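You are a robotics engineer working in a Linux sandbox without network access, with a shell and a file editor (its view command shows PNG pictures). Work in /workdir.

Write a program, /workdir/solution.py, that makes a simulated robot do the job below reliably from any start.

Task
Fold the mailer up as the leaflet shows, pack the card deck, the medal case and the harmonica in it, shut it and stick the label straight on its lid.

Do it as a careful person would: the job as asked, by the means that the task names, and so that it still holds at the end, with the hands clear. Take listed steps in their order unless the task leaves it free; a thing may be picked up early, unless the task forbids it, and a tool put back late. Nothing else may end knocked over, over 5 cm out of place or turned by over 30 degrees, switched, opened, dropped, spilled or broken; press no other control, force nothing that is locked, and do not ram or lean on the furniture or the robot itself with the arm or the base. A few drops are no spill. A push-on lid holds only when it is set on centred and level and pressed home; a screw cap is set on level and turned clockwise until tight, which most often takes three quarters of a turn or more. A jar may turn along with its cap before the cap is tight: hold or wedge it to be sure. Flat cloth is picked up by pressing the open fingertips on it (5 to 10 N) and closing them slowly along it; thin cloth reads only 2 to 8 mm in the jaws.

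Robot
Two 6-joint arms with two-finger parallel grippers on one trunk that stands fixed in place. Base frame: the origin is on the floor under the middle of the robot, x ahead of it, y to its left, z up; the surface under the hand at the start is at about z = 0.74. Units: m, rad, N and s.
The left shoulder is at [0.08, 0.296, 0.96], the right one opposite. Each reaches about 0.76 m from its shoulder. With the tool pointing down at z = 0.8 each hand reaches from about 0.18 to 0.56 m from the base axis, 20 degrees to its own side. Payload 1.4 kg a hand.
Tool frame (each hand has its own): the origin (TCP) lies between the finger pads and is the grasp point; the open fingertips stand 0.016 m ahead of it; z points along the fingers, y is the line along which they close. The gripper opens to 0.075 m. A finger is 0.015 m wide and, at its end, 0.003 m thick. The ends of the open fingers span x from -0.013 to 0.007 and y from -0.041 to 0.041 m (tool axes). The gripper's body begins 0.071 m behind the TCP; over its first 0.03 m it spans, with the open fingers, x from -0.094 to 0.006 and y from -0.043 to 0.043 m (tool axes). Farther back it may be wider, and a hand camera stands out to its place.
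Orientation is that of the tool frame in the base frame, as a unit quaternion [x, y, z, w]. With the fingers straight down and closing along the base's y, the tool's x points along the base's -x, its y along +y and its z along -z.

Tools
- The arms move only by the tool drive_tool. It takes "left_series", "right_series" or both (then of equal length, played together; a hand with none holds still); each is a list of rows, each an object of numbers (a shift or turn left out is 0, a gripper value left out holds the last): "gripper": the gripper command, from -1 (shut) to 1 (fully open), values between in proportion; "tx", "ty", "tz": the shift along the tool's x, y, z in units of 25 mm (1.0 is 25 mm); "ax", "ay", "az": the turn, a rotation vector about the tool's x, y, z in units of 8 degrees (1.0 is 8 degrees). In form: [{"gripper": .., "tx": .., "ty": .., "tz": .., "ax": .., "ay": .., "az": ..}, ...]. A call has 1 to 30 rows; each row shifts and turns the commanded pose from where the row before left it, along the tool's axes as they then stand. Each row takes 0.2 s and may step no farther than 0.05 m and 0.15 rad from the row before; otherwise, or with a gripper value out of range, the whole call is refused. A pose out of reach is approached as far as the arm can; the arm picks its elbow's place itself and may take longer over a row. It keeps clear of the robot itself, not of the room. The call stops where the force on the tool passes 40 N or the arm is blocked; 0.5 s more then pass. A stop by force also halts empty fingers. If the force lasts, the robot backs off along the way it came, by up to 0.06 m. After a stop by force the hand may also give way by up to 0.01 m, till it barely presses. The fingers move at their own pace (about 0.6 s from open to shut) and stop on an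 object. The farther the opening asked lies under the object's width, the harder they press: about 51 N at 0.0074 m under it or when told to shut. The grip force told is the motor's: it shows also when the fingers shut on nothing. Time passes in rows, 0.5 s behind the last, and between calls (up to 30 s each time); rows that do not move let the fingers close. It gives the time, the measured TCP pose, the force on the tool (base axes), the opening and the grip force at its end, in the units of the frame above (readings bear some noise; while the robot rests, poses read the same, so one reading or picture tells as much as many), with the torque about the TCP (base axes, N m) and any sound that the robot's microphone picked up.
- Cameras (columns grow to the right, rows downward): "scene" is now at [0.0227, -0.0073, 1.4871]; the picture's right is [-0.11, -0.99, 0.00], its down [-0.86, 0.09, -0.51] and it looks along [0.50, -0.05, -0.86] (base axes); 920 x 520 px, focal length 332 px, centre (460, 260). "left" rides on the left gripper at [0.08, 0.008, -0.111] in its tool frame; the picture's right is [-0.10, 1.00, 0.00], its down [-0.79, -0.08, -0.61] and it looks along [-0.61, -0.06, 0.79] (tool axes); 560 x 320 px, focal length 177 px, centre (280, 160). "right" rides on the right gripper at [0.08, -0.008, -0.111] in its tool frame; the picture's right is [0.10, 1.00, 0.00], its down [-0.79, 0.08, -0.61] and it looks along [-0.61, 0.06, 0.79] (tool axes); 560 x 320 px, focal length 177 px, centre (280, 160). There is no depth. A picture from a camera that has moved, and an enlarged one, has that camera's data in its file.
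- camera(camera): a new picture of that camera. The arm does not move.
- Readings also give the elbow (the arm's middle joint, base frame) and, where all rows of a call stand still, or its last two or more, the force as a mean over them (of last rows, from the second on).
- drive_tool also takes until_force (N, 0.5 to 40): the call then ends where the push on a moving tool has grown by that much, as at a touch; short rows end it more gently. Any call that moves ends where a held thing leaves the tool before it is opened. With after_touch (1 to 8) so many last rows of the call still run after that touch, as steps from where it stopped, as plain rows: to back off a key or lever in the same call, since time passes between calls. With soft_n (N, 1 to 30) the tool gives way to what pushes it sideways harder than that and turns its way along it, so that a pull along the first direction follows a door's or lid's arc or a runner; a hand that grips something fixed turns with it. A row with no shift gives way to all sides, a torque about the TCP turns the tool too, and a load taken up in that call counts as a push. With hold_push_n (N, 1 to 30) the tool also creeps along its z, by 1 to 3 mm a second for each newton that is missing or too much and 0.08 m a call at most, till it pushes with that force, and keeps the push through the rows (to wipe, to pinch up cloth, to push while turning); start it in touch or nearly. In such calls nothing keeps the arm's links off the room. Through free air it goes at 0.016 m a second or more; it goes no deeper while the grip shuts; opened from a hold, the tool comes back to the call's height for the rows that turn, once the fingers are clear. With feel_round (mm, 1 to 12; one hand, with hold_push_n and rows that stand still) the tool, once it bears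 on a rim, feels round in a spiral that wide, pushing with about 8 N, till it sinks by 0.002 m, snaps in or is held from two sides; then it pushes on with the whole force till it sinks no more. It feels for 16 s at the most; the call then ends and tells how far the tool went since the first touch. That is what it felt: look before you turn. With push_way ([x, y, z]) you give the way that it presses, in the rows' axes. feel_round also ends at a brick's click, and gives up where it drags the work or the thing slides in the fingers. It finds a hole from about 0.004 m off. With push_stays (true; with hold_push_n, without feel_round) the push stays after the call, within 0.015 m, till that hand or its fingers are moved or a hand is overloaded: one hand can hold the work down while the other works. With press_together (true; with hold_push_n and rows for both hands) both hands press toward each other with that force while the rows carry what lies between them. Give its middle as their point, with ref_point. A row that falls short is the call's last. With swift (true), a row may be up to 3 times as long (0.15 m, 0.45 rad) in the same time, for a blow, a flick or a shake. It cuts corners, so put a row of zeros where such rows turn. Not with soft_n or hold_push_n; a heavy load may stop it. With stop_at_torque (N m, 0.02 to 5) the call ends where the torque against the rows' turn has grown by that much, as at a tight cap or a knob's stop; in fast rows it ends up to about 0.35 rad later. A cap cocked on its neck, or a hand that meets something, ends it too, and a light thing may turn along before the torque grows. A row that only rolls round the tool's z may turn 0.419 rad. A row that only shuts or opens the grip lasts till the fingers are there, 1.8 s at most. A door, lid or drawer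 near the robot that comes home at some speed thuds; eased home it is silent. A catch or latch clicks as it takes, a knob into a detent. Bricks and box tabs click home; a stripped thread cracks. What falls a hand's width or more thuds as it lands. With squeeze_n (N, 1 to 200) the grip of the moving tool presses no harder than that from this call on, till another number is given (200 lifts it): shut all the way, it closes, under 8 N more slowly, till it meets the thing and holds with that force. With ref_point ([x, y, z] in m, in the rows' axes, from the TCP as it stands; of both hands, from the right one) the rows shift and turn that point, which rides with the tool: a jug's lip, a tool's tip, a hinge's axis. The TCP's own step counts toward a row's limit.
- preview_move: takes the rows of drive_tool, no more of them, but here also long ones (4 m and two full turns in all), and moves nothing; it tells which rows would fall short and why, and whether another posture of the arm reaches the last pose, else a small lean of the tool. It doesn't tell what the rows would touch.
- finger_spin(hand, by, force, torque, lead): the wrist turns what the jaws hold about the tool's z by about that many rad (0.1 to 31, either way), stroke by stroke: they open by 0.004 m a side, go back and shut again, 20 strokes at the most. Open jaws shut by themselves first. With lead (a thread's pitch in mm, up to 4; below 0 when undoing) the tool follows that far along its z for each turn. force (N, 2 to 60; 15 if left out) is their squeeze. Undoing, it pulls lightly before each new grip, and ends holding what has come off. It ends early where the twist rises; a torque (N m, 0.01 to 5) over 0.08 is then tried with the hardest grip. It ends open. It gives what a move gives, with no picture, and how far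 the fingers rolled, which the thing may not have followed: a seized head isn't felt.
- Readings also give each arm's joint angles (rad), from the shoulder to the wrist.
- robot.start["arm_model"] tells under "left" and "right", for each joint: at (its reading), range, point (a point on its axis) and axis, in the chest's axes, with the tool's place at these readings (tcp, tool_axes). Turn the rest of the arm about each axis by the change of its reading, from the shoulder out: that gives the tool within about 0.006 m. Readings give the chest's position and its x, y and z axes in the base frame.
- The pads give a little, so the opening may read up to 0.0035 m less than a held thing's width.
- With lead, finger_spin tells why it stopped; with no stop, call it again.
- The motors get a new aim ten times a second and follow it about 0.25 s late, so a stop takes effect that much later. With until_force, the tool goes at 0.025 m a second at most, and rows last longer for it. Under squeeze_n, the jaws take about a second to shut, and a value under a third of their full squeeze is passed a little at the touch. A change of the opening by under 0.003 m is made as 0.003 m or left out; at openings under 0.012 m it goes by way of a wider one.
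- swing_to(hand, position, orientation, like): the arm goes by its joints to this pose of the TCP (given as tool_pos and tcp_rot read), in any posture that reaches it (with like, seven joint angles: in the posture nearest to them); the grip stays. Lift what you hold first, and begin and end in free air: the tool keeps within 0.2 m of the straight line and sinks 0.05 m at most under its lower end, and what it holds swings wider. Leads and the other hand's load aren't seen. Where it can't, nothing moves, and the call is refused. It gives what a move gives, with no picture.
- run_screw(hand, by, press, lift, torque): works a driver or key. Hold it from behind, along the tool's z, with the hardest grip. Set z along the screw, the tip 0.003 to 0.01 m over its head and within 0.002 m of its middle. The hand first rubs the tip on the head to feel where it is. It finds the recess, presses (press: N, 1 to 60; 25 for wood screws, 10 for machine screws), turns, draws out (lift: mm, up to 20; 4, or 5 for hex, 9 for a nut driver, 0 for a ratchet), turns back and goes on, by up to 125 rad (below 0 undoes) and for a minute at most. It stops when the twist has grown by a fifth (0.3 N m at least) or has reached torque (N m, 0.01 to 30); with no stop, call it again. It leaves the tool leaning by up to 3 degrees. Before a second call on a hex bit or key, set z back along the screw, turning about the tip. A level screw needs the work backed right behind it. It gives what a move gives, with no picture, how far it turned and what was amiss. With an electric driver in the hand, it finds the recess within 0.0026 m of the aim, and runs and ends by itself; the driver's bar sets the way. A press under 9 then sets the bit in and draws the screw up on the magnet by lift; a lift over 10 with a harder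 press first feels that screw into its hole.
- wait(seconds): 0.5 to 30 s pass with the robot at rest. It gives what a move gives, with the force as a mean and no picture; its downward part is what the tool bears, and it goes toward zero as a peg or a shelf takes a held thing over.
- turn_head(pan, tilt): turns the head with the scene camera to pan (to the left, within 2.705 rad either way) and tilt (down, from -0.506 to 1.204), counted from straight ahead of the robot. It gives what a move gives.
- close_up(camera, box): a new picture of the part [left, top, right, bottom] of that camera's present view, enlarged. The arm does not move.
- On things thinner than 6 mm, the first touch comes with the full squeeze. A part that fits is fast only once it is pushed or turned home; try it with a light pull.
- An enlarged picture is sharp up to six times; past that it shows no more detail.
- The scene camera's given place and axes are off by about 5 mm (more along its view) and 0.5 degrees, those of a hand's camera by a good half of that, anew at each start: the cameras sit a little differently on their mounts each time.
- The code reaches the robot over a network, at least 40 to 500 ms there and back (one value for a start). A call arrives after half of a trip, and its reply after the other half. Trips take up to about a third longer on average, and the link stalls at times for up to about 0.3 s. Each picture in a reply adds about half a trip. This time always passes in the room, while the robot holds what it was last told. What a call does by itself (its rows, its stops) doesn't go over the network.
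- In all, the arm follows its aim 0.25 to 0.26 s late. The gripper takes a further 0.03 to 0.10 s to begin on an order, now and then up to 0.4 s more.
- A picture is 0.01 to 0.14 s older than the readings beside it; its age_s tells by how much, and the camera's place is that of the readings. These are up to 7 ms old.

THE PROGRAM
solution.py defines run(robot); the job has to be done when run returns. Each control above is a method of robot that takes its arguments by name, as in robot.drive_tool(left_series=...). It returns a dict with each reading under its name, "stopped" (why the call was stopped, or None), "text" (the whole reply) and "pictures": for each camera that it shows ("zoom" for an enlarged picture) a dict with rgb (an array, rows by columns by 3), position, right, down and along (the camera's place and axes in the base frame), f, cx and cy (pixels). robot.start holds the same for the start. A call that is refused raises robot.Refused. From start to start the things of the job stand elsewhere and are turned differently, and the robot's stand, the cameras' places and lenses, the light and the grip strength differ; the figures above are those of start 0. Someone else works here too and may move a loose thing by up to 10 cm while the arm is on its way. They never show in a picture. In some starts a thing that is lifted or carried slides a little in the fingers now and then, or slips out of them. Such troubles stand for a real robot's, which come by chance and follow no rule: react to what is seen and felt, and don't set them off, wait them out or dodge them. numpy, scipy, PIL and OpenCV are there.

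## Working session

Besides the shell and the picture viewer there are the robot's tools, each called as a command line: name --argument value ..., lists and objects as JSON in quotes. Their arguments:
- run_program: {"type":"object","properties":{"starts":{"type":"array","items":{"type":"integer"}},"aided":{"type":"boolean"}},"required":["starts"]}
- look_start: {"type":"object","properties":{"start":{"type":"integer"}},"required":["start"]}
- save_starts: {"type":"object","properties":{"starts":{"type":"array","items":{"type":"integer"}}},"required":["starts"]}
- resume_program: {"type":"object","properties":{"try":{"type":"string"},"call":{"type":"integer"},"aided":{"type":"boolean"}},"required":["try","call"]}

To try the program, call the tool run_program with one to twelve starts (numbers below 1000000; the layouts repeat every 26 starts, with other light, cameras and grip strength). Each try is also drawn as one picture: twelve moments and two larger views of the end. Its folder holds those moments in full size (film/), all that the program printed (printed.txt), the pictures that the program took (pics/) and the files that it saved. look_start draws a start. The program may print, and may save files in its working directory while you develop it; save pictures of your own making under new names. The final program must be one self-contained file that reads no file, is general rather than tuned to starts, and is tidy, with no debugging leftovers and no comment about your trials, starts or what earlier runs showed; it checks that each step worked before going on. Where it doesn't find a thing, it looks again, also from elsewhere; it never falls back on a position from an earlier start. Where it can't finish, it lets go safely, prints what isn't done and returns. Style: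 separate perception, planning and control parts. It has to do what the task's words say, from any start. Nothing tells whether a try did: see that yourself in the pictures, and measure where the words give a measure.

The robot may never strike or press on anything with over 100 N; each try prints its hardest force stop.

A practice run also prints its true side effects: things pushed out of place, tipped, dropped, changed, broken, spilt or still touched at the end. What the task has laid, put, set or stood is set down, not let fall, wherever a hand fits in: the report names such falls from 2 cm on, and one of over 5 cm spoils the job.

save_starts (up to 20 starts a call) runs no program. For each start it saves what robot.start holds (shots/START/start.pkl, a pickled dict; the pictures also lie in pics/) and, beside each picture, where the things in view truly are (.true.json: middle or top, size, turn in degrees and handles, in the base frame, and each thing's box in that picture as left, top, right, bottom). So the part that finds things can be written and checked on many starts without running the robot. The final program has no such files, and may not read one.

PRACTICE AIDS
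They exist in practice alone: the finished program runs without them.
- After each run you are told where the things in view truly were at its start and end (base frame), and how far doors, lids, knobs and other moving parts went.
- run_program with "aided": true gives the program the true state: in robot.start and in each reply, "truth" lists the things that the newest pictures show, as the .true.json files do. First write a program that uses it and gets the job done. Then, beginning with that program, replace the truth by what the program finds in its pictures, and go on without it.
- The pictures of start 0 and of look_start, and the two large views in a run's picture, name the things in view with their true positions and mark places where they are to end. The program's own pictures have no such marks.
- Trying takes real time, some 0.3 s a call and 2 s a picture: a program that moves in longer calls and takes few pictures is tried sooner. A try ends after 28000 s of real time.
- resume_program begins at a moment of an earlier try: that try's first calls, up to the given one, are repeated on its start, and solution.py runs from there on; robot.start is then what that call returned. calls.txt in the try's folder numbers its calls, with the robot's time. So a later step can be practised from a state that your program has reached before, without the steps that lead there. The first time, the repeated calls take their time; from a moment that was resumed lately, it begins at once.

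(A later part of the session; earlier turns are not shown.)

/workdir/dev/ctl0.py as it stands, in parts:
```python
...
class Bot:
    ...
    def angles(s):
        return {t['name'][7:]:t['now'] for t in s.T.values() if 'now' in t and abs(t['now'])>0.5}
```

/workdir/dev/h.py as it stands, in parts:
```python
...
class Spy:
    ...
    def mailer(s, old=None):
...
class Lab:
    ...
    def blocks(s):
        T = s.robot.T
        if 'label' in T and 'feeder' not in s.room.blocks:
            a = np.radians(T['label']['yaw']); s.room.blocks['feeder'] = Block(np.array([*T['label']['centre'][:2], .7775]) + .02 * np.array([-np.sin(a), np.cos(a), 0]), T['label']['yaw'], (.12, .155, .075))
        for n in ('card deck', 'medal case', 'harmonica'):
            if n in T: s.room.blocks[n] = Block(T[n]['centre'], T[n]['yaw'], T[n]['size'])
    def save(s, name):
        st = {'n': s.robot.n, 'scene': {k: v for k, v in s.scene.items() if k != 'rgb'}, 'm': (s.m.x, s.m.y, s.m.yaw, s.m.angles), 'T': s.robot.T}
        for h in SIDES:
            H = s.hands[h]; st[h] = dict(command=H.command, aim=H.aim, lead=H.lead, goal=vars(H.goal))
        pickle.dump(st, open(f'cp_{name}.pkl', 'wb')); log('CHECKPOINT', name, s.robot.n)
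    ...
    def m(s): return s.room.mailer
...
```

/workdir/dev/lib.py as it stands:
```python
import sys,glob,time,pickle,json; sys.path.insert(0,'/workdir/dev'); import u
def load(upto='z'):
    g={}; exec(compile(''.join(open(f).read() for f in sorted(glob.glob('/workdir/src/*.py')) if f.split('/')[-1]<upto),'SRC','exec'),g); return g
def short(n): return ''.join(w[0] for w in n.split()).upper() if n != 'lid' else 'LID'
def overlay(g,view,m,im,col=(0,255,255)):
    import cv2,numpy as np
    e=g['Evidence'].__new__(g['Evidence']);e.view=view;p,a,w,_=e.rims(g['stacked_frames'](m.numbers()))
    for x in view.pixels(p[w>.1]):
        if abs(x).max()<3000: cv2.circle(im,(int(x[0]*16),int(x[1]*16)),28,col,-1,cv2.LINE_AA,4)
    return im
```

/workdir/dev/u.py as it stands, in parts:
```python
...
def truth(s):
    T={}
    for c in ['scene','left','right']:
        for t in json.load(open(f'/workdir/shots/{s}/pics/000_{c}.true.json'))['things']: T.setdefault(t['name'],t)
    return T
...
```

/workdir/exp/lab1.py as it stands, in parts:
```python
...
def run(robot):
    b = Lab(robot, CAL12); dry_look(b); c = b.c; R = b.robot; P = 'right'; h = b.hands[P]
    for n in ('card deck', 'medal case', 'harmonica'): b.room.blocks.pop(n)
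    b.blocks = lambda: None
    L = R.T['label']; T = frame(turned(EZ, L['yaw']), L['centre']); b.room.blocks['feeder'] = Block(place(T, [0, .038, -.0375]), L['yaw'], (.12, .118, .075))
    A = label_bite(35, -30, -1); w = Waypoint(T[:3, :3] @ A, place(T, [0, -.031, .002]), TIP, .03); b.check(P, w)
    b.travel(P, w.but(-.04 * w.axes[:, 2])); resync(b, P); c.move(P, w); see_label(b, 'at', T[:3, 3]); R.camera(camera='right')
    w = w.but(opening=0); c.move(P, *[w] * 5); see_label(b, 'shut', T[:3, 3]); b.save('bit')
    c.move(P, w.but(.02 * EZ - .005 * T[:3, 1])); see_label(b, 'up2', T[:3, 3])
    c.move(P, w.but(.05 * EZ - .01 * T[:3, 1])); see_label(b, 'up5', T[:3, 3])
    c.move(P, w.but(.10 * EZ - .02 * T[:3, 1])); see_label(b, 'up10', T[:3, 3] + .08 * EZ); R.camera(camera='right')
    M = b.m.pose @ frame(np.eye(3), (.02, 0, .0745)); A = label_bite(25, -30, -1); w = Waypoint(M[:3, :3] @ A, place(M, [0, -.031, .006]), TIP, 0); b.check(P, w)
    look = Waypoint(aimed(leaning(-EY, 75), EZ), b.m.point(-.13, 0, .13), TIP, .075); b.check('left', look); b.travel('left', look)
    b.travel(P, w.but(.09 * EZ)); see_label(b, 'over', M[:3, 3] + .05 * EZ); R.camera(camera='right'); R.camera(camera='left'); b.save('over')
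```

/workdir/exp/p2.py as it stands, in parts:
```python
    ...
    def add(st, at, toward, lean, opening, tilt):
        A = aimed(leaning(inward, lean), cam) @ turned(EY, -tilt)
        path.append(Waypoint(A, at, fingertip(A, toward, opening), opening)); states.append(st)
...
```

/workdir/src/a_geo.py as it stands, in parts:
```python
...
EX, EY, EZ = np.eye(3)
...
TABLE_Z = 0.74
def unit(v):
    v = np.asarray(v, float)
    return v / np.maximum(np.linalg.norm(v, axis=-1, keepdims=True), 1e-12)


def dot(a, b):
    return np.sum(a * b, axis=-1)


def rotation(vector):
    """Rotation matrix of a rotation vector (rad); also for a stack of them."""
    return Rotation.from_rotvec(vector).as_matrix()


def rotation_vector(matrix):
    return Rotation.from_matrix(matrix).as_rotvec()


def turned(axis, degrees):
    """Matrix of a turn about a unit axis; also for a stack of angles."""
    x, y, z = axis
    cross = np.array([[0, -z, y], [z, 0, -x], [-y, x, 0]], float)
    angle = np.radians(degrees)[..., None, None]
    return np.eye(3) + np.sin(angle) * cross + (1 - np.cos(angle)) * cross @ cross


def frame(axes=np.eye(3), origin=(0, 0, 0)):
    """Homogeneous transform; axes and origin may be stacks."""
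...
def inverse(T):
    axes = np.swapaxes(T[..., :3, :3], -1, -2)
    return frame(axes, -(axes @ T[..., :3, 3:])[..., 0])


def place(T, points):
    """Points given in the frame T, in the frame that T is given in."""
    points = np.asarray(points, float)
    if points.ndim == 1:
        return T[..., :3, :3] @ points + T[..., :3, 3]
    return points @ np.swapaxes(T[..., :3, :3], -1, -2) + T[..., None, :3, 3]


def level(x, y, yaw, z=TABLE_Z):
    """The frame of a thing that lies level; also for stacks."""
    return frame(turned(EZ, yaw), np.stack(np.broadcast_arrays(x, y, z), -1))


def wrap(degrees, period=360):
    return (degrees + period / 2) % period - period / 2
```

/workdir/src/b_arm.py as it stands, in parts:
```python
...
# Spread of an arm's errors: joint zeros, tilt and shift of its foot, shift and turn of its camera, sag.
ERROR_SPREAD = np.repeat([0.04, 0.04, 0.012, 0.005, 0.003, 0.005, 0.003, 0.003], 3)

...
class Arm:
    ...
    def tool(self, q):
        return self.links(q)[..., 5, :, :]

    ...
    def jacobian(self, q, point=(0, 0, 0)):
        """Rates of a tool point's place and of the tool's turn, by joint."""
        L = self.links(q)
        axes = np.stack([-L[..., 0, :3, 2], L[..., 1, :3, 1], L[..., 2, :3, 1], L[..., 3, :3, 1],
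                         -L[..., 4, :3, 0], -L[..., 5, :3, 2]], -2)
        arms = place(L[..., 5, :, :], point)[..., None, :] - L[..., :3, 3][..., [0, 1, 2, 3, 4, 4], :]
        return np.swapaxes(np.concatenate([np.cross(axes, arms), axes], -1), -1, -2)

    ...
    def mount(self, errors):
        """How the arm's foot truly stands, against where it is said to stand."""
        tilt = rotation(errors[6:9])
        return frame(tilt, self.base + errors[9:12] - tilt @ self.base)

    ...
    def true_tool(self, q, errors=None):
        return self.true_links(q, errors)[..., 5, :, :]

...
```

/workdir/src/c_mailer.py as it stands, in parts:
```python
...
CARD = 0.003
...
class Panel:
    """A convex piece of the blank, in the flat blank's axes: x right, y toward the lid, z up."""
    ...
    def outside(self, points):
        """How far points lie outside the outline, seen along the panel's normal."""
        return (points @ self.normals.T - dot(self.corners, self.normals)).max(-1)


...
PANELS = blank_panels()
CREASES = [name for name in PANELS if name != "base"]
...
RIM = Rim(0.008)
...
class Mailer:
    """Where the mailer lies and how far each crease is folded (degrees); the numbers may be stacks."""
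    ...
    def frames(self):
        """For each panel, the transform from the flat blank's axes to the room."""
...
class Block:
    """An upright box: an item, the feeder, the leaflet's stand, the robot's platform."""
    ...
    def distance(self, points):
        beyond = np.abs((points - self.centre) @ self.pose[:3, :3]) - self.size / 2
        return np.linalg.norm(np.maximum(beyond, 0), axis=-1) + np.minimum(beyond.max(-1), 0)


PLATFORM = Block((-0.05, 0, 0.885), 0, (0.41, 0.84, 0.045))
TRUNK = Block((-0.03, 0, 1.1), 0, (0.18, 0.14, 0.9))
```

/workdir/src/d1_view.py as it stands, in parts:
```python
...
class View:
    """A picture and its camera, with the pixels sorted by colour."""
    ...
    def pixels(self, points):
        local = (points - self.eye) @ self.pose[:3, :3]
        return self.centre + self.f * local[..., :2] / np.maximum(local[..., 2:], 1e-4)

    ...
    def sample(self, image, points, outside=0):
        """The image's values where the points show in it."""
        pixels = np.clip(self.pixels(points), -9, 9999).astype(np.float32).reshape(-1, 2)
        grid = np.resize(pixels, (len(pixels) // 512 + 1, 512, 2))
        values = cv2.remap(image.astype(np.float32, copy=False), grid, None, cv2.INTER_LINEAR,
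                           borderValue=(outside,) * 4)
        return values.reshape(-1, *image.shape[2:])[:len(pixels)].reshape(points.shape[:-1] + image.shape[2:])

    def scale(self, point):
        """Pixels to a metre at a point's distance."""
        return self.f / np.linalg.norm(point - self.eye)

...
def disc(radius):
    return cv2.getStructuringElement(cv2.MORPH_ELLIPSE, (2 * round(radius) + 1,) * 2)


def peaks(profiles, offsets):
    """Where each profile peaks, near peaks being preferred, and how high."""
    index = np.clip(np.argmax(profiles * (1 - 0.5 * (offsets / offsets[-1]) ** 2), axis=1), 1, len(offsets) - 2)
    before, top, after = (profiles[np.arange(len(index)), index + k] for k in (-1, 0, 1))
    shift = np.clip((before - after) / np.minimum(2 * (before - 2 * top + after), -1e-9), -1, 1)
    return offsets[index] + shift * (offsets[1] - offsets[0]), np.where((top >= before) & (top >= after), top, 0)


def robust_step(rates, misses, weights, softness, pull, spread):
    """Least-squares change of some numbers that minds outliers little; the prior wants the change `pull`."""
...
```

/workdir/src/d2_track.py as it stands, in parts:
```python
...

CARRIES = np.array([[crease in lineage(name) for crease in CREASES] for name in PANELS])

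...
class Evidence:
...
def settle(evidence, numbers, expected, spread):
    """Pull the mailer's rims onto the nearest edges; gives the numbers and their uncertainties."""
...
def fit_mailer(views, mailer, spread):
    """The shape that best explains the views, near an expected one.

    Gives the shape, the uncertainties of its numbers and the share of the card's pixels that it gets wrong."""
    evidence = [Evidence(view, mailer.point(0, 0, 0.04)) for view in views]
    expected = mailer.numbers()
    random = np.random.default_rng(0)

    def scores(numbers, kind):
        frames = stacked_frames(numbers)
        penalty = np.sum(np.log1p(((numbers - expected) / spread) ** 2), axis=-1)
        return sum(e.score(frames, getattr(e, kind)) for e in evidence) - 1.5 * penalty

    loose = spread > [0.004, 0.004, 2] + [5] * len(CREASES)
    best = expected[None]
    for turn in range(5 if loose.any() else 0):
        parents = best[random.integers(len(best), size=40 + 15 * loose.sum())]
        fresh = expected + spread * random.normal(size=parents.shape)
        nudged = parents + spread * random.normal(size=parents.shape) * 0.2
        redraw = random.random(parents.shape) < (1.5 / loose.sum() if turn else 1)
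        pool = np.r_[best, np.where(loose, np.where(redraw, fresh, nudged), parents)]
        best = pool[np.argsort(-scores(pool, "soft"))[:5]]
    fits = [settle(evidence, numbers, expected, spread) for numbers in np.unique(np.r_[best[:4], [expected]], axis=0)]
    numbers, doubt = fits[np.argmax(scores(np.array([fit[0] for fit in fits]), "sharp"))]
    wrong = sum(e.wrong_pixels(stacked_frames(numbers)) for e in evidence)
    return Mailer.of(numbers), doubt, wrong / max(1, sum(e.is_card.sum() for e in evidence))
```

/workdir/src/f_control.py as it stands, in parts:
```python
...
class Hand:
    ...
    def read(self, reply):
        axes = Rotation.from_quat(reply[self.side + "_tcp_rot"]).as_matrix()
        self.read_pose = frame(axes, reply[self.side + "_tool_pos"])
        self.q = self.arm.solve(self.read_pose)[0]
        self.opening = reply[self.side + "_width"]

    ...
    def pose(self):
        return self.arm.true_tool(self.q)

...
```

View /workdir/dev/t.png

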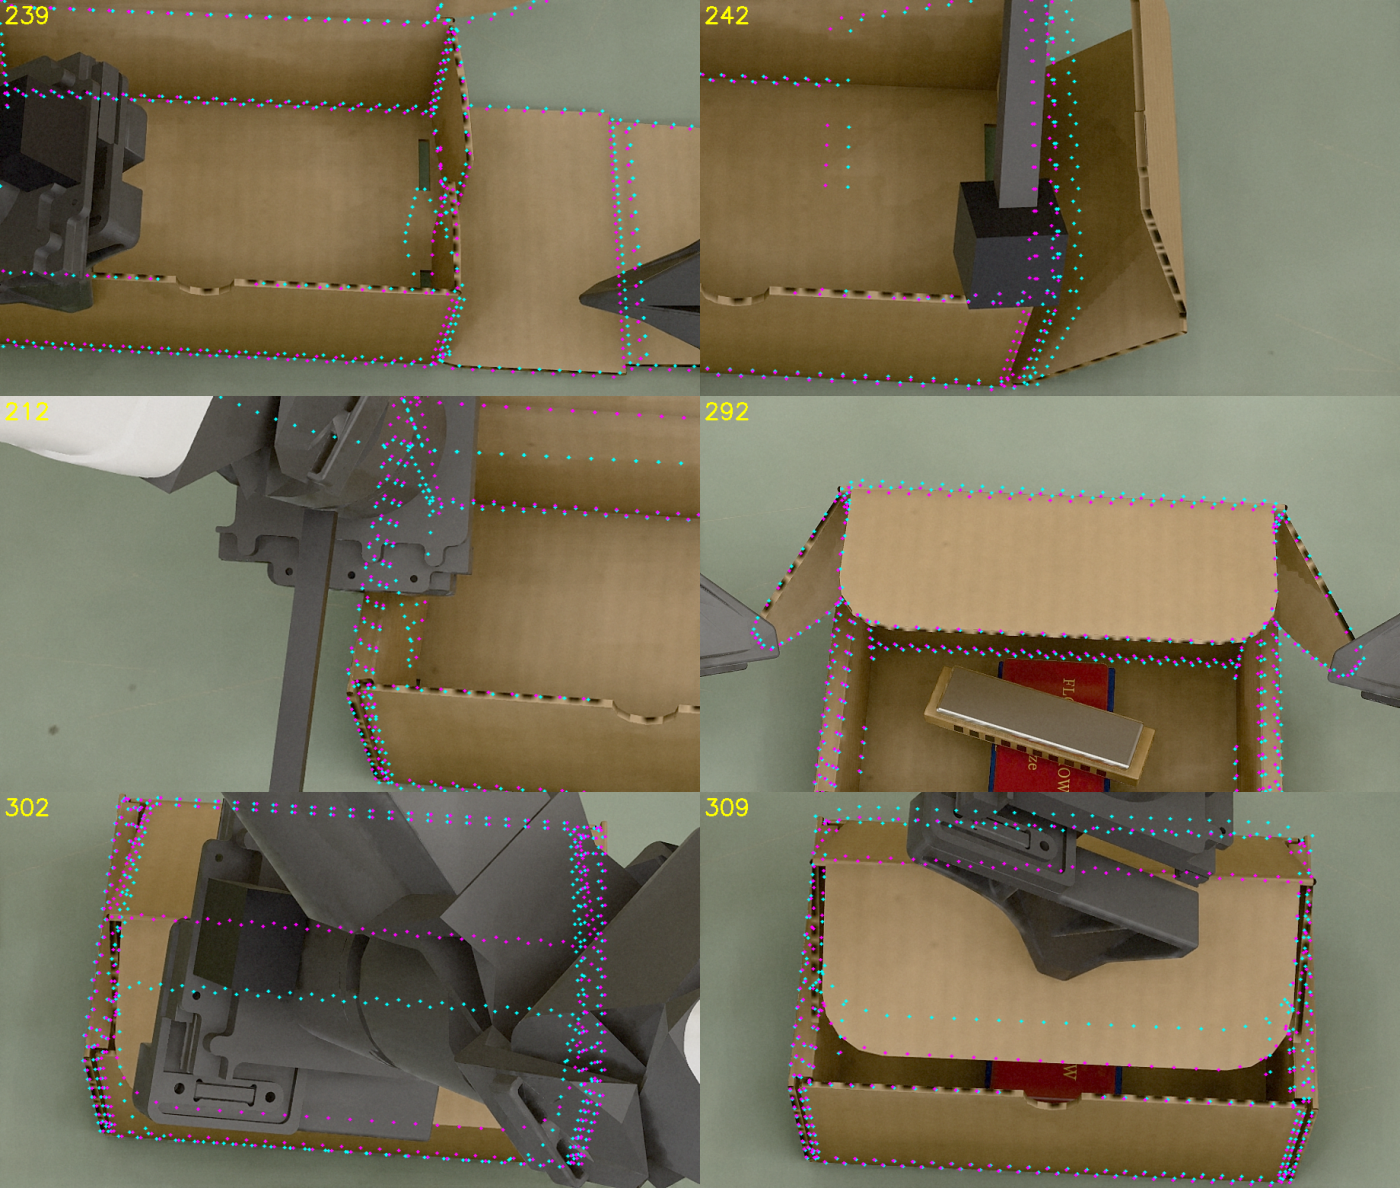

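```bash
cd /workdir && python3 - <<'EOF'
p='/workdir/src/d2_track.py';s=open(p).read()
a=s.index('    loose = spread >');b=s.index('    numbers, doubt = fits')
s=s[:a]+'''    def distinct(pool, count):
        kept = []
        for numbers in pool:
            if len(kept) < count and all(np.any(np.abs(numbers - other) > FINE_SPREAD) for other in kept):
                kept.append(numbers)
        return np.array(kept)

    loose = spread > FINE_SPREAD
    best = expected[None]
    for turn in range(6 if loose.any() else 0):
        parents = best[(len(best) * random.random(40 + 20 * loose.sum()) ** 2).astype(int)]
        fresh = expected + spread * random.normal(size=parents.shape)
        nudged = parents + spread * random.normal(size=parents.shape) * 0.6 ** turn / 2
        redraw = random.random(parents.shape) < (1.3 / loose.sum() if turn else 1)
        pool = np.r_[best, np.where(loose, np.where(redraw, fresh, nudged), parents)]
        best = distinct(pool[np.argsort(-scores(pool, "soft"))], 8)
    fits = [settle(evidence, numbers, expected, spread) for numbers in distinct([expected, *best], 7)]
'''+s[b:]
s=s.replace('''CARRIES = np.array''','''FINE_SPREAD = np.array([0.004, 0.004, 2.5] + [6] * len(CREASES))
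CARRIES = np.array''')
open(p,'w').write(s)
EOF
cat > src/d3_things.py <<'EOF'


# ======================================================================
# Perception: things on the table
# ======================================================================

def rectangle(width, depth, middle=(0, 0)):
    return np.array([(-1, -1), (1, -1), (1, 1), (-1, 1)]) * [width / 2, depth / 2] + middle


def plane_map(view, image, plane, half, step):
    """An image resampled on a plane, within `half` of the plane's origin; rows run along y, columns along x."""
    x, y = (np.arange(-round(h / step), round(h / step) + 1) * step for h in half)
    return view.sample(image, place(plane, np.stack(np.meshgrid(x, y, 0.0), -1)[:, :, 0]))


def painted(polygons, radius, step):
    """A square map that is 1 inside the polygons."""
    middle = round(radius / step)
    canvas = np.zeros((2 * middle + 1,) * 2, np.uint8)
    for polygon in polygons:
        cv2.fillConvexPoly(canvas, np.round((polygon / step + middle) * 16).astype(np.int32), 255, cv2.LINE_AA, 4)
    return canvas.astype(np.float32) / 255


def match_shape(view, plane, half, yaws, step, shape, inside, around, band):
    """Where a shape lies on a plane: (x, y, yaw) in the plane's frame, and a score up to 1.

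    `shape` gives convex polygons for a yaw; `inside` and `around` are images that are 1 where a pixel
    fits the shape or the band around it, -1 where it does not and 0 where it tells nothing."""
    radius = max(np.linalg.norm(polygon, axis=1).max() for polygon in shape(0)) + band + 0.02
    maps = [plane_map(view, image, plane, np.add(half, round(radius / step) * step), step) for image in (inside, around)]
    best = (np.zeros(3), -np.inf)
    for yaw in yaws:
        body = painted(shape(yaw), radius, step)
        ring = cv2.dilate(body, disc(band / step)) - body
        score = sum(cv2.matchTemplate(image, part / part.sum() / 2, cv2.TM_CCORR) for image, part in zip(maps, (body, ring)))
        if score.max() > best[1]:
            rows, columns = np.nonzero(score > score.max() - 0.003)
            best = (np.r_[(np.array([columns.mean(), rows.mean()]) - np.array(score.shape[::-1]) // 2) * step, yaw], score.max())
    return best


def spun(polygon, yaw):
    return polygon @ turned(EZ, yaw)[:2, :2].T


def signed(fits, misfits):
    return fits.astype(np.float32) - misfits


def find_blank(view):
    """The flat blank's rough place, and a score."""
    def shape(yaw):
        return [spun(panel.corners[:, :2], yaw) for panel in PANELS.values()]

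    agreement = signed(view.card, view.table)
    (x, y, yaw), score = match_shape(view, level(0.42, 0, 0), (0.3, 0.45), range(0, 360, 3), 0.006, shape,
                                     agreement, -agreement, 0.025)
    return Mailer(0.42 + x, y, wrap(yaw)), score


def hidden_by(view, mailer, blocks):
    """The pixels that show the mailer or one of the blocks."""
    canvas = np.zeros(view.light.shape, np.uint8)
    solids = [block.corners() for block in blocks]
    if mailer:
        solids += [place(T, PANELS[name].corners) for name, T in mailer.frames().items()]
    for corners in solids:
        if np.all((corners - view.eye) @ view.pose[:3, 2] > 0.01):
            cv2.fillConvexPoly(canvas, cv2.convexHull(view.pixels(corners).astype(np.int32)), 1)
    return cv2.dilate(canvas, disc(1)) > 0


def item_pixels(view, name):
    if name == "card deck":
        mask = (view.blue > 0.55) & (view.red < 0)
    elif name == "medal case":
        mask = view.red > 0.75 - 0.15 * np.minimum(view.blue, 0)
    else:
        bright = view.light > np.median(view.light[view.table]) - 0.55 if view.table.any() else True
        mask = ~view.table & bright & (view.blue < 0.4) & (view.red < 0.6)
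    return mask.astype(np.uint8)


def find_item(view, name, middle, half, hidden, floor=TABLE_Z):
    """An item that lies flat within `half` of `middle`, and a score."""
    size = np.array(ITEMS[name])
    z = floor + size[2] / 2
    mask = item_pixels(view, name)
    width = view.scale(np.r_[middle[:2], z]) * 0.003
    mask = cv2.morphologyEx(mask, cv2.MORPH_CLOSE, disc(max(width, 1))) > 0
    ground = view.table
    if name == "harmonica":
        mask &= ~hidden
    else:
        ground = ground | view.card
    where, yaws = np.array(middle[:2], float), np.arange(0, 180, 6)
    for step in (0.004, 0.0015):
        lean = (where - view.eye[:2]) * size[2] / 2 / (view.eye[2] - z)

        def shape(yaw):
            top = spun(rectangle(*size[:2]), yaw)
            return [cv2.convexHull(np.r_[top + lean, top - lean].astype(np.float32))[:, 0]]

        agreement = signed(mask, ground & ~mask)
        found, score = match_shape(view, level(*where, 0, z), half, yaws, step, shape, agreement, -agreement, 0.008)
        where, yaws, half = where + found[:2], found[2] + np.arange(-8, 9), (0.012, 0.012)
    return Block((*where, z), found[2], size), score


def label_pixels(view):
    paper = (np.abs(view.red - 0.07) < 0.1) & (np.abs(view.blue - 0.13) < 0.15)
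    lit = view.light[view.table | view.card]
    return paper & (view.light > (np.median(lit) + 0.15 if len(lit) else 4.8))


def find_label(view, plane, half, yaws, ground):
    """The label's frame, if it lies in `plane` with `ground` pixels around it, and a score."""
    width = view.scale(plane[:3, 3]) * 0.005
    white = cv2.morphologyEx(label_pixels(view).astype(np.uint8), cv2.MORPH_CLOSE, disc(max(width, 1))) > 0
    inside, around = signed(white, ground & ~white), signed(ground & ~white, white)
    for step in (0.003, 0.001):
        found, score = match_shape(view, plane, half, yaws, step, lambda yaw: [spun(rectangle(*LABEL), yaw)],
                                   inside, around, 0.008)
        plane, yaws, half = plane @ level(*found, 0), np.arange(-5, 5.1, 0.5), (0.008, 0.008)
    return plane, score


def find_feeder(view, middle, half):
    """The frame of the label on its feeder, whose overhanging end lies toward -y, and a score."""
    feeder = (view.blue > 0.25) & (view.red < 0.08) & (view.light < np.median(view.light[view.table]) - 0.4)
    label, score = find_label(view, level(*middle[:2], 0, LABEL_Z), half, np.arange(0, 180, 4), feeder | view.table)
    ends = [np.mean(plane_map(view, feeder, label @ level(0, y, 0, 0), (0.04, 0.012), 0.003)) for y in (0.08, -0.08)]
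    return label @ level(0, 0, 180 * (ends[1] > ends[0]), 0), min(score, max(ends))


def find_table(view):
    """The part of the table that is seen, as a panel, and the leaflet that stands on it, as a block."""
    plane, half, step = level(0.55, 0, 0), np.array([0.5, 0.9]), 0.005

    def patches(mask):
        mask = cv2.morphologyEx(mask.astype(np.uint8), cv2.MORPH_OPEN, disc(2))
        count, labels = cv2.connectedComponents(mask)
        spots = [np.argwhere(labels == k)[:, ::-1] * step - half + plane[:2, 3] for k in range(1, count)]
        return sorted(spots, key=len, reverse=True)

    green = patches(plane_map(view, view.table & (view.light > np.median(view.light[view.table]) - 0.7), plane, half, step) > 0.5)
    green = np.concatenate([spots for spots in green if len(spots) > len(green[0]) / 5])
    table = Panel(cv2.approxPolyDP(cv2.convexHull(green.astype(np.float32)), 0.004, True)[:, 0])
    front, sides = 0.85, (-0.3, 0.3)
    for spots in patches(plane_map(view, label_pixels(view), plane, half, step) > 0.5):
        spots = spots[(table.outside(np.c_[spots, 0 * spots[:, 0]]) < -0.03) & (spots[:, 0] > 0.55)]
        if len(spots) and np.ptp(spots[:, 1]) > 0.25:
            front = min(front, spots[:, 0].min())
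            sides = np.percentile(spots[spots[:, 0] < spots[:, 0].min() + 0.12, 1], [0, 100])
            break
    return table, Block((front + 0.1, np.mean(sides), TABLE_Z + 0.1), 0, (0.2, np.ptp(sides), 0.2))
EOF
cat > src/d4_calib.py <<'EOF'


# ======================================================================
# Perception: calibration on the flat blank
# ======================================================================

def nudged(pose, change):
    """A camera's pose after a shift and a turn about itself, both in the room's axes."""
    return frame(rotation(change[..., 3:]) @ pose[:3, :3], pose[:3, 3] + change[..., :3])


def outline_from(eye, blank):
    """The blank's open outline as seen from a place: points, ways across, and rates of their sight lines by a nudge."""
    axes = blank.pose[:3, :3]
    points, along, out = place(blank.pose, RIM.points[RIM.open]), RIM.along[RIM.open] @ axes.T, RIM.out[RIM.open] @ axes.T
    points = points - EZ * np.sign(dot(out, eye - points))[:, None] * CARD / 2
    across = unit(np.cross(along, eye - points))
    across *= np.sign(dot(across, out))[:, None]
    distance = np.linalg.norm(points - eye, axis=1, keepdims=True)
    return points, across * distance, -np.c_[across, np.cross(points - eye, across)] / distance


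def locate_camera(view, blank, spread):
    """Move the view's camera to where the flat blank says it is; gives the information on it, or None."""
    start, known = view.pose, view.known(2)
    points, across, _ = outline_from(view.eye, blank)
    probes = np.stack([points + k * across for k in (-0.03, -0.012, 0.012, 0.03)])
    agreement = signed(view.card, view.table)
    turns = np.stack(np.meshgrid(*[np.linspace(-2.2, 2.2, 11) * spread[3]] * 3), -1).reshape(-1, 3)
    seen = view.sample(agreement, view.eye + (probes - view.eye) @ rotation(turns)[:, None])
    total = np.r_[0, 0, 0, turns[np.argmax(np.sum(seen * np.array([1, 1, -1, -1])[:, None], axis=(1, 2)))]]
    fine = max(2.5 / view.f, 0.003)
    for reach in (0.04, 0.03, 0.02, 0.012, 0, 0, 0):
        reach = max(min(reach, 2 * spread[3]), fine)
        view.pose = nudged(start, total)
        points, across, rates = outline_from(view.eye, blank)
        offsets = np.linspace(-reach, reach, 25)
        line = points[:, None] + offsets[:, None] * across[:, None]
        gap = across[:, None] * reach / 2.5
        misses, heights = peaks(view.sample(view.cardness, line - gap) - view.sample(view.cardness, line + gap), offsets)
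        weights = (heights > 0.4) * view.sample(known, points + misses[:, None] * across)
        change, information = robust_step(rates, misses, weights * (4 / fine) ** 2, reach / 4, -total, spread)
        total = total + change
    view.pose = nudged(start, total)
    agreeing = np.sum(weights * (np.abs(misses) < fine / 3))
    return information if agreeing >= max(25, 0.7 * weights.sum()) else None


def camera_correction(arm, q, mount, errors):
    """From a hand camera's stated pose to its true one."""
    turn = rotation(errors[15:18])
    wobble = frame(turn, errors[12:15] + mount[:3, 3] - turn @ mount[:3, 3])
    return arm.true_tool(q, errors) @ wobble @ inverse(arm.tool(q))


def camera_nudges(arm, q, mount, errors, poses):
    """The nudges from some poses to those of the hand camera at these joint angles."""
    true = camera_correction(arm, q, mount, errors) @ arm.tool(q) @ mount
    turns = rotation_vector(true[:, :3, :3] @ np.swapaxes(poses[:, :3, :3], 1, 2))
    return np.c_[true[:, :3, 3] - poses[:, :3, 3], turns]


def whitening(arm, q, mount, information):
    """Matrices that scale the errors of located cameras, and the play in the joints, to 1."""
    J = arm.jacobian(q, mount[:3, 3])
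    return np.linalg.inv(np.linalg.cholesky(np.linalg.inv(information) + 0.0012 ** 2 * J @ np.swapaxes(J, 1, 2)))


def fit_arm(arm, mount, sightings):
    """The arm's errors from sightings (joint angles, located camera, information); and the misfit per sighting."""
    q, poses, information = (np.array(column) for column in zip(*sightings))
    white = whitening(arm, q, mount, information)

    def misfits(errors):
        return np.r_[(white @ camera_nudges(arm, q, mount, errors, poses)[..., None]).ravel(), errors / ERROR_SPREAD]

    result = least_squares(misfits, arm.errors, x_scale=ERROR_SPREAD, loss="soft_l1", f_scale=2)
    return result.x, np.sqrt(np.mean(result.fun[:6 * len(q)].reshape(-1, 6) ** 2, axis=1))
EOF
python3 - <<'EOF'
p='/workdir/src/c_mailer.py';s=open(p).read()
s=s.replace('''        return np.linalg.norm(np.maximum(beyond, 0), axis=-1) + np.minimum(beyond.max(-1), 0)
''','''        return np.linalg.norm(np.maximum(beyond, 0), axis=-1) + np.minimum(beyond.max(-1), 0)

    def corners(self):
        return place(self.pose, np.array([(x, y, z) for x in (-1, 1) for y in (-1, 1) for z in (-1, 1)]) * self.size / 2)


def feeder_under(label):
    yaw = np.degrees(np.arctan2(label[1, 0], label[0, 0]))
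    return Block(place(label, [0, 0.038, -0.0375]), yaw, (0.12, 0.118, 0.075))
''')
s=s.replace('''PLATFORM = Block''','''ITEMS = {"card deck": (0.088, 0.056, 0.017), "medal case": (0.08, 0.05, 0.017), "harmonica": (0.102, 0.027, 0.017)}
LABEL = (0.07, 0.09)
LABEL_Z = TABLE_Z + 0.075
PLATFORM = Block''')
open(p,'w').write(s)
p='/workdir/src/b_arm.py';s=open(p).read()
s=s.replace("[0.04, 0.04, 0.012, 0.005, 0.003, 0.005, 0.003, 0.003]","[0.04, 0.04, 0.014, 0.009, 0.003, 0.005, 0.003, 0.003]")
open(p,'w').write(s)
EOF
cat > dev/pc1.py <<'EOF'
from lib import *; g=load('e'); globals().update(g)
for S in range(26):
    st=u.start(S);T=u.truth(S);v=View(st['pictures']['scene']);t0=time.time();m,sc=find_blank(v);m,d,w=fit_mailer([v],m,np.r_[.01,.01,2.4,[.3]*16]);t=T['mailer']
    row='%2d blank %.2f %+3.0f %+3.0f %+4.1f wr%.2f'%(S,sc,(m.x-t['centre'][0])*1e3,(m.y-t['centre'][1])*1e3,wrap(m.yaw-t['yaw']),w)
    L,sc=find_feeder(v,(.48,0),(.3,.7));t=T['label'];row+=' | L %.2f %+4.0f %+4.0f %+4.0f'%(sc,*(L[:2,3]-t['centre'][:2])*1e3,wrap(np.degrees(np.arctan2(L[1,0],L[0,0]))-t['yaw']))
    hid=hidden_by(v,m,[feeder_under(L)] if sc>.5 else [])
    for n in ITEMS:
        b,sc=find_item(v,n,(.47,0),(.33,.68),hid);t=T[n];row+=' | %s %.2f %+4.0f %+4.0f %+3.0f'%(n[0],sc,*(b.centre[:2]-t['centre'][:2])*1e3,wrap(b.yaw-t['yaw'],180))
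    tb,lf=find_table(v);print(row,'| e%.2f y%.2f..%.2f lf %.2f %.2f %.2f t%.1f'%(tb.corners[:,0].min(),tb.corners[:,1].min(),tb.corners[:,1].max(),lf.centre[0]-.1,lf.centre[1],lf.size[1],time.time()-t0))
EOF
cd dev; OMP_NUM_THREADS=1 python3 pc1.py
```

```text
 0 blank 0.73  -5  -0 -0.2 wr0.76 | L 0.00 -164 -123 -155 | c 0.68   -4   -1  -1 | m 0.26 -210  -48 +26 | h 0.88   -4   +1  +0 | e0.30 y-0.65..0.64 lf 0.56 -0.42 0.30 t1.3
 1 blank 0.81  -7 +12 -0.4 wr0.63 | L 0.00 +189 +399 +160 | c 0.77   -4  +13  -1 | m 0.77   -6  +12  +0 | h 0.88   -7  +11  +0 | e0.25 y-0.63..0.66 lf 0.57 -0.06 0.27 t1.3
 2 blank 0.68  +9  -4 +0.1 wr0.49 | L 0.00 +157 +218 -114 | c 0.83   +8   -4  +0 | m 0.26 -177 +114 +89 | h 0.82   +6   -3  +0 | e0.26 y-0.70..0.51 lf 0.58 -0.16 0.21 t1.2
 3 blank 0.68  +9 -10 -0.6 wr0.71 | L 0.00 -102 +145 +175 | c 0.79  +13   +2  -1 | m 0.77  +12   -1  -3 | h 0.76   +4  -10  -1 | e0.19 y-0.71..0.60 lf 0.56 0.35 0.38 t1.3
 4 blank 0.73  -5  -3 -0.4 wr0.46 | L 0.00 +168 +185 -104 | c 0.64   -4   -7  -1 | m 0.83   -2   -6  -2 | h 0.87   -8   -3  -1 | e0.19 y-0.75..0.54 lf 0.64 -0.59 0.23 t1.4
 5 blank 0.75  +8  +1 -0.1 wr0.49 | L 0.00 +120 +187 +120 | c 0.75   +8   +2  +1 | m 0.59   +8   +6  +2 | h 0.86  +11   +1  +0 | e0.22 y-0.75..0.50 lf 0.85 0.00 0.60 t1.2
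 6 blank 0.75  +4 -11 +0.4 wr0.48 | L 0.08   +6  -13   -3 | c 0.49   +4   -7  +1 | m 0.84   +4   -7  +0 | h 0.91   +4  -15  +0 | e0.21 y-0.58..0.68 lf 0.76 0.05 0.36 t1.2
 7 blank 0.68  -5  -4 -0.4 wr0.65 | L 0.00 +249 +512  +86 | c 0.74   -6   -6  +0 | m 0.79   -7   -4  -1 | h 0.89   -7   -7  +0 | e0.20 y-0.62..0.59 lf 0.74 -0.07 0.34 t1.4
 8 blank 0.71  -5  -6 -0.5 wr0.54 | L 0.00 +186 +201  +85 | c 0.43   +0  -11  -3 | m 0.72   -1   -8  -3 | h 0.83   -9   -2  +0 | e0.25 y-0.56..0.68 lf 0.80 0.11 0.43 t1.3
 9 blank 0.74  -3 -11 +1.4 wr0.26 | L 0.00   +5  -12 -179 | c 0.66   -3   -4  +1 | m 0.29 -196 +102 -54 | h 0.85   +2  -11  +0 | e0.26 y-0.62..0.56 lf 0.80 0.01 0.43 t1.4
10 blank 0.64  +9  -3 +0.5 wr0.46 | L 0.00  -14   +2  -84 | c 0.61   +7   -4  +0 | m 0.66  +10  -10  +6 | h 0.89   +9   -5  +0 | e0.20 y-0.55..0.75 lf 0.56 -0.30 0.41 t1.3
11 blank 0.56  +0  +4 +0.3 wr0.72 | L 0.00   +9 +440 +155 | c 0.81   -2   +2  +0 | m 0.28 -329 +142 +71 | h 0.90   +2   +4  +0 | e0.25 y-0.63..0.64 lf 0.56 -0.41 0.30 t1.3
12 blank 0.69  +6  -0 -0.7 wr0.52 | L 0.00 +189 +430  +86 | c 0.55   +9   +1  -2 | m 0.26 -117 +113 +34 | h 0.83   +6   -4  +0 | e0.22 y-0.57..0.69 lf 0.85 0.00 0.60 t1.3
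13 blank 0.69  -8  -4 +0.1 wr0.52 | L 0.00  +96 +395 -176 | c 0.79   -6   -2  +0 | m 0.78   -7   -1  +0 | h 0.90   -9   -6  +0 | e0.20 y-0.56..0.69 lf 0.85 0.00 0.60 t1.3
14 blank 0.71  +6  -2 +0.2 wr0.53 | L 0.01 +121 +281 -100 | c 0.57   +6   +1  -1 | m 0.42   +2   +4  -8 | h 0.74   +5   -5  +1 | e0.26 y-0.70..0.60 lf 0.85 0.00 0.60 t1.2
15 blank 0.81  -6  -7 -0.3 wr0.70 | L 0.03  -11   -6   +2 | c 0.71   -7   -2  +1 | m 0.73   -7   -2  +1 | h 0.91   -6   -7  +0 | e0.19 y-0.61..0.69 lf 0.81 -0.07 0.49 t1.3
16 blank 0.66  -1 +15 -0.0 wr0.52 | L 0.00 +331 +213 +144 | c 0.70   -3  +16  +0 | m 0.79   -1  +17  +1 | h 0.75   -2  +16  -1 | e0.21 y-0.62..0.58 lf 0.85 0.00 0.60 t1.3
17 blank 0.66  +5  +9 +1.2 wr0.51 | L 0.00 -120  +74  +64 | c 0.76   -0   +8  +1 | m 0.81   -0   +9  +2 | h 0.56   +8   +4  +0 | e0.25 y-0.64..0.60 lf 0.56 -0.05 0.34 t1.3
18 blank 0.70  +8  +6 +0.0 wr0.33 | L 0.00 +258 +242 +106 | c 0.54   +6  +11  +3 | m 0.81   +6   +8  +1 | h 0.44 +204  +79 +27 | e0.21 y-0.69..0.61 lf 0.85 0.00 0.60 t1.2
19 blank 0.66  -2  -4 -0.3 wr0.70 | L 0.00 +108 +271  +56 | c 0.76   -3   -3  -1 | m 0.75   -3   -3  +0 | h 0.83   -2   -4  +2 | e0.19 y-0.57..0.64 lf 0.85 0.00 0.60 t1.2
20 blank 0.71  -5 +10 -0.0 wr0.42 | L 0.23   -7  +16   -2 | c 0.71   -4  +10  +1 | m 0.79   -6  +11  -2 | h 0.56   -6  +17  +0 | e0.19 y-0.68..0.56 lf 0.85 0.00 0.60 t1.2
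21 blank 0.60  +9  +5 +0.9 wr0.72 | L 0.00 +157 +195 +102 | c 0.74   +6   +1  +2 | m 0.30   -3   -8 -27 | h 0.83  +11   +0  -1 | e0.26 y-0.55..0.75 lf 0.56 -0.30 0.41 t1.2
22 blank 0.70  +2  +4 +0.2 wr0.42 | L 0.60   +6   +5   -1 | c 0.75   +4   +5  -1 | m 0.81   +4   +6  +0 | h 0.83   +5   +6  -1 | e0.22 y-0.60..0.61 lf 0.56 -0.46 0.20 t1.2
23 blank 0.70  +2  -2 +0.1 wr0.61 | L 0.00 -216  -22 -120 | c 0.68   +4   +1  +0 | m 0.76   +3   +3  -1 | h 0.87   +1   +1  +0 | e0.21 y-0.64..0.62 lf 0.56 -0.53 0.16 t1.3
24 blank 0.80  +6  +8 +0.1 wr0.40 | L 0.00  +61 +531  +88 | c 0.62   +6   +5  +0 | m 0.83   +6   +4  +0 | h 0.57   +4  +10  +1 | e0.26 y-0.69..0.60 lf 0.82 -0.04 0.47 t1.2
25 blank 0.54  -3  +2 +0.1 wr0.75 | L 0.00   -3   +2 -180 | c 0.69   -1   +5  +0 | m 0.78   -2   +4  +2 | h 0.56   -3   +2  +0 | e0.20 y-0.64..0.63 lf 0.56 -0.40 0.40 t1.2
```

```bash
cd /workdir
cd dev; cat > pc2.py <<'EOF'
from lib import *; g=load('e'); globals().update(g)
ims=[]
for S in (2,3,6,7,9,13,14,18,20,22,23,25):
    st=u.start(S);T=u.truth(S);v=View(st['pictures']['scene']);t=T['label'];L=level(*t['centre'][:2],t['yaw'],LABEL_Z);lt=np.median(v.light[v.table])
    f=lambda y,h:[float(np.round(np.median(plane_map(v,x,L@level(0,y,0,0),h,.002)),2)) for x in (v.red,v.blue,v.light-lt)]
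    print(S,'label',f(.03,(.03,.01)),'feeder',f(.075,(.04,.012)),'tablefrac %.2f'%v.table.mean(),'lt %.2f'%lt,'true table %.2f'%np.median(plane_map(v,v.light,level(.4,0,0),(.1,.5),.004)[plane_map(v,v.table,level(.4,0,0),(.1,.5),.004)>.9]))
    im=st['pictures']['scene']['rgb'].copy();im[v.table]=(0,255,0);im[label_pixels(v)]=(255,0,255);ims.append(cv2.resize(im,(460,260),interpolation=cv2.INTER_AREA))
u.save('/workdir/dev/t.png',np.vstack([np.hstack(ims[i:i+3]) for i in (0,3)]))
EOF
python3 pc2.py
```

```text
2 label [0.029999999329447746, 0.23999999463558197, 0.7099999785423279] feeder [0.05000000074505806, 0.25, -0.7599999904632568] tablefrac 0.10 lt 4.77 true table 4.73
3 label [0.10000000149011612, 0.20999999344348907, 0.800000011920929] feeder [0.05000000074505806, 0.25, -0.7300000190734863] tablefrac 0.08 lt 4.63 true table 4.63
6 label [0.09000000357627869, 0.15000000596046448, 0.6399999856948853] feeder [-0.0, 0.23000000417232513, -0.6100000143051147] tablefrac 0.15 lt 4.74 true table 4.78
7 label [0.09000000357627869, 0.17000000178813934, 0.7900000214576721] feeder [0.029999999329447746, 0.23000000417232513, -0.6399999856948853] tablefrac 0.17 lt 4.60 true table 4.69
9 label [0.10000000149011612, 0.11999999731779099, 0.49000000953674316] feeder [-0.0, 0.20999999344348907, -0.9800000190734863] tablefrac 0.21 lt 4.92 true table 4.90
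13 label [0.09000000357627869, 0.17000000178813934, 0.6499999761581421] feeder [0.03999999910593033, 0.17000000178813934, -0.7200000286102295] tablefrac 0.15 lt 4.75 true table 4.77
14 label [0.10000000149011612, 0.11999999731779099, 0.6499999761581421] feeder [0.07999999821186066, 0.17000000178813934, -0.09000000357627869] tablefrac 0.09 lt 4.86 true table 4.81
18 label [0.10000000149011612, 0.15000000596046448, 0.5799999833106995] feeder [0.009999999776482582, 0.23000000417232513, -0.5600000023841858] tablefrac 0.12 lt 4.92 true table 4.88
20 label [0.10000000149011612, 0.20000000298023224, 0.7200000286102295] feeder [0.009999999776482582, 0.23999999463558197, -0.7699999809265137] tablefrac 0.15 lt 4.66 true table 4.64
22 label [0.10999999940395355, 0.1599999964237213, 0.7699999809265137] feeder [-0.019999999552965164, 0.3100000023841858, -0.7699999809265137] tablefrac 0.14 lt 4.63 true table 4.57
23 label [0.09000000357627869, 0.14000000059604645, 0.5699999928474426] feeder [0.07000000029802322, 0.17000000178813934, -0.8500000238418579] tablefrac 0.17 lt 4.83 true table 4.82
25 label [0.07000000029802322, 0.14000000059604645, 0.5099999904632568] feeder [0.03999999910593033, 0.20000000298023224, -0.6399999856948853] tablefrac 0.11 lt 5.00 true table 5.01
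```

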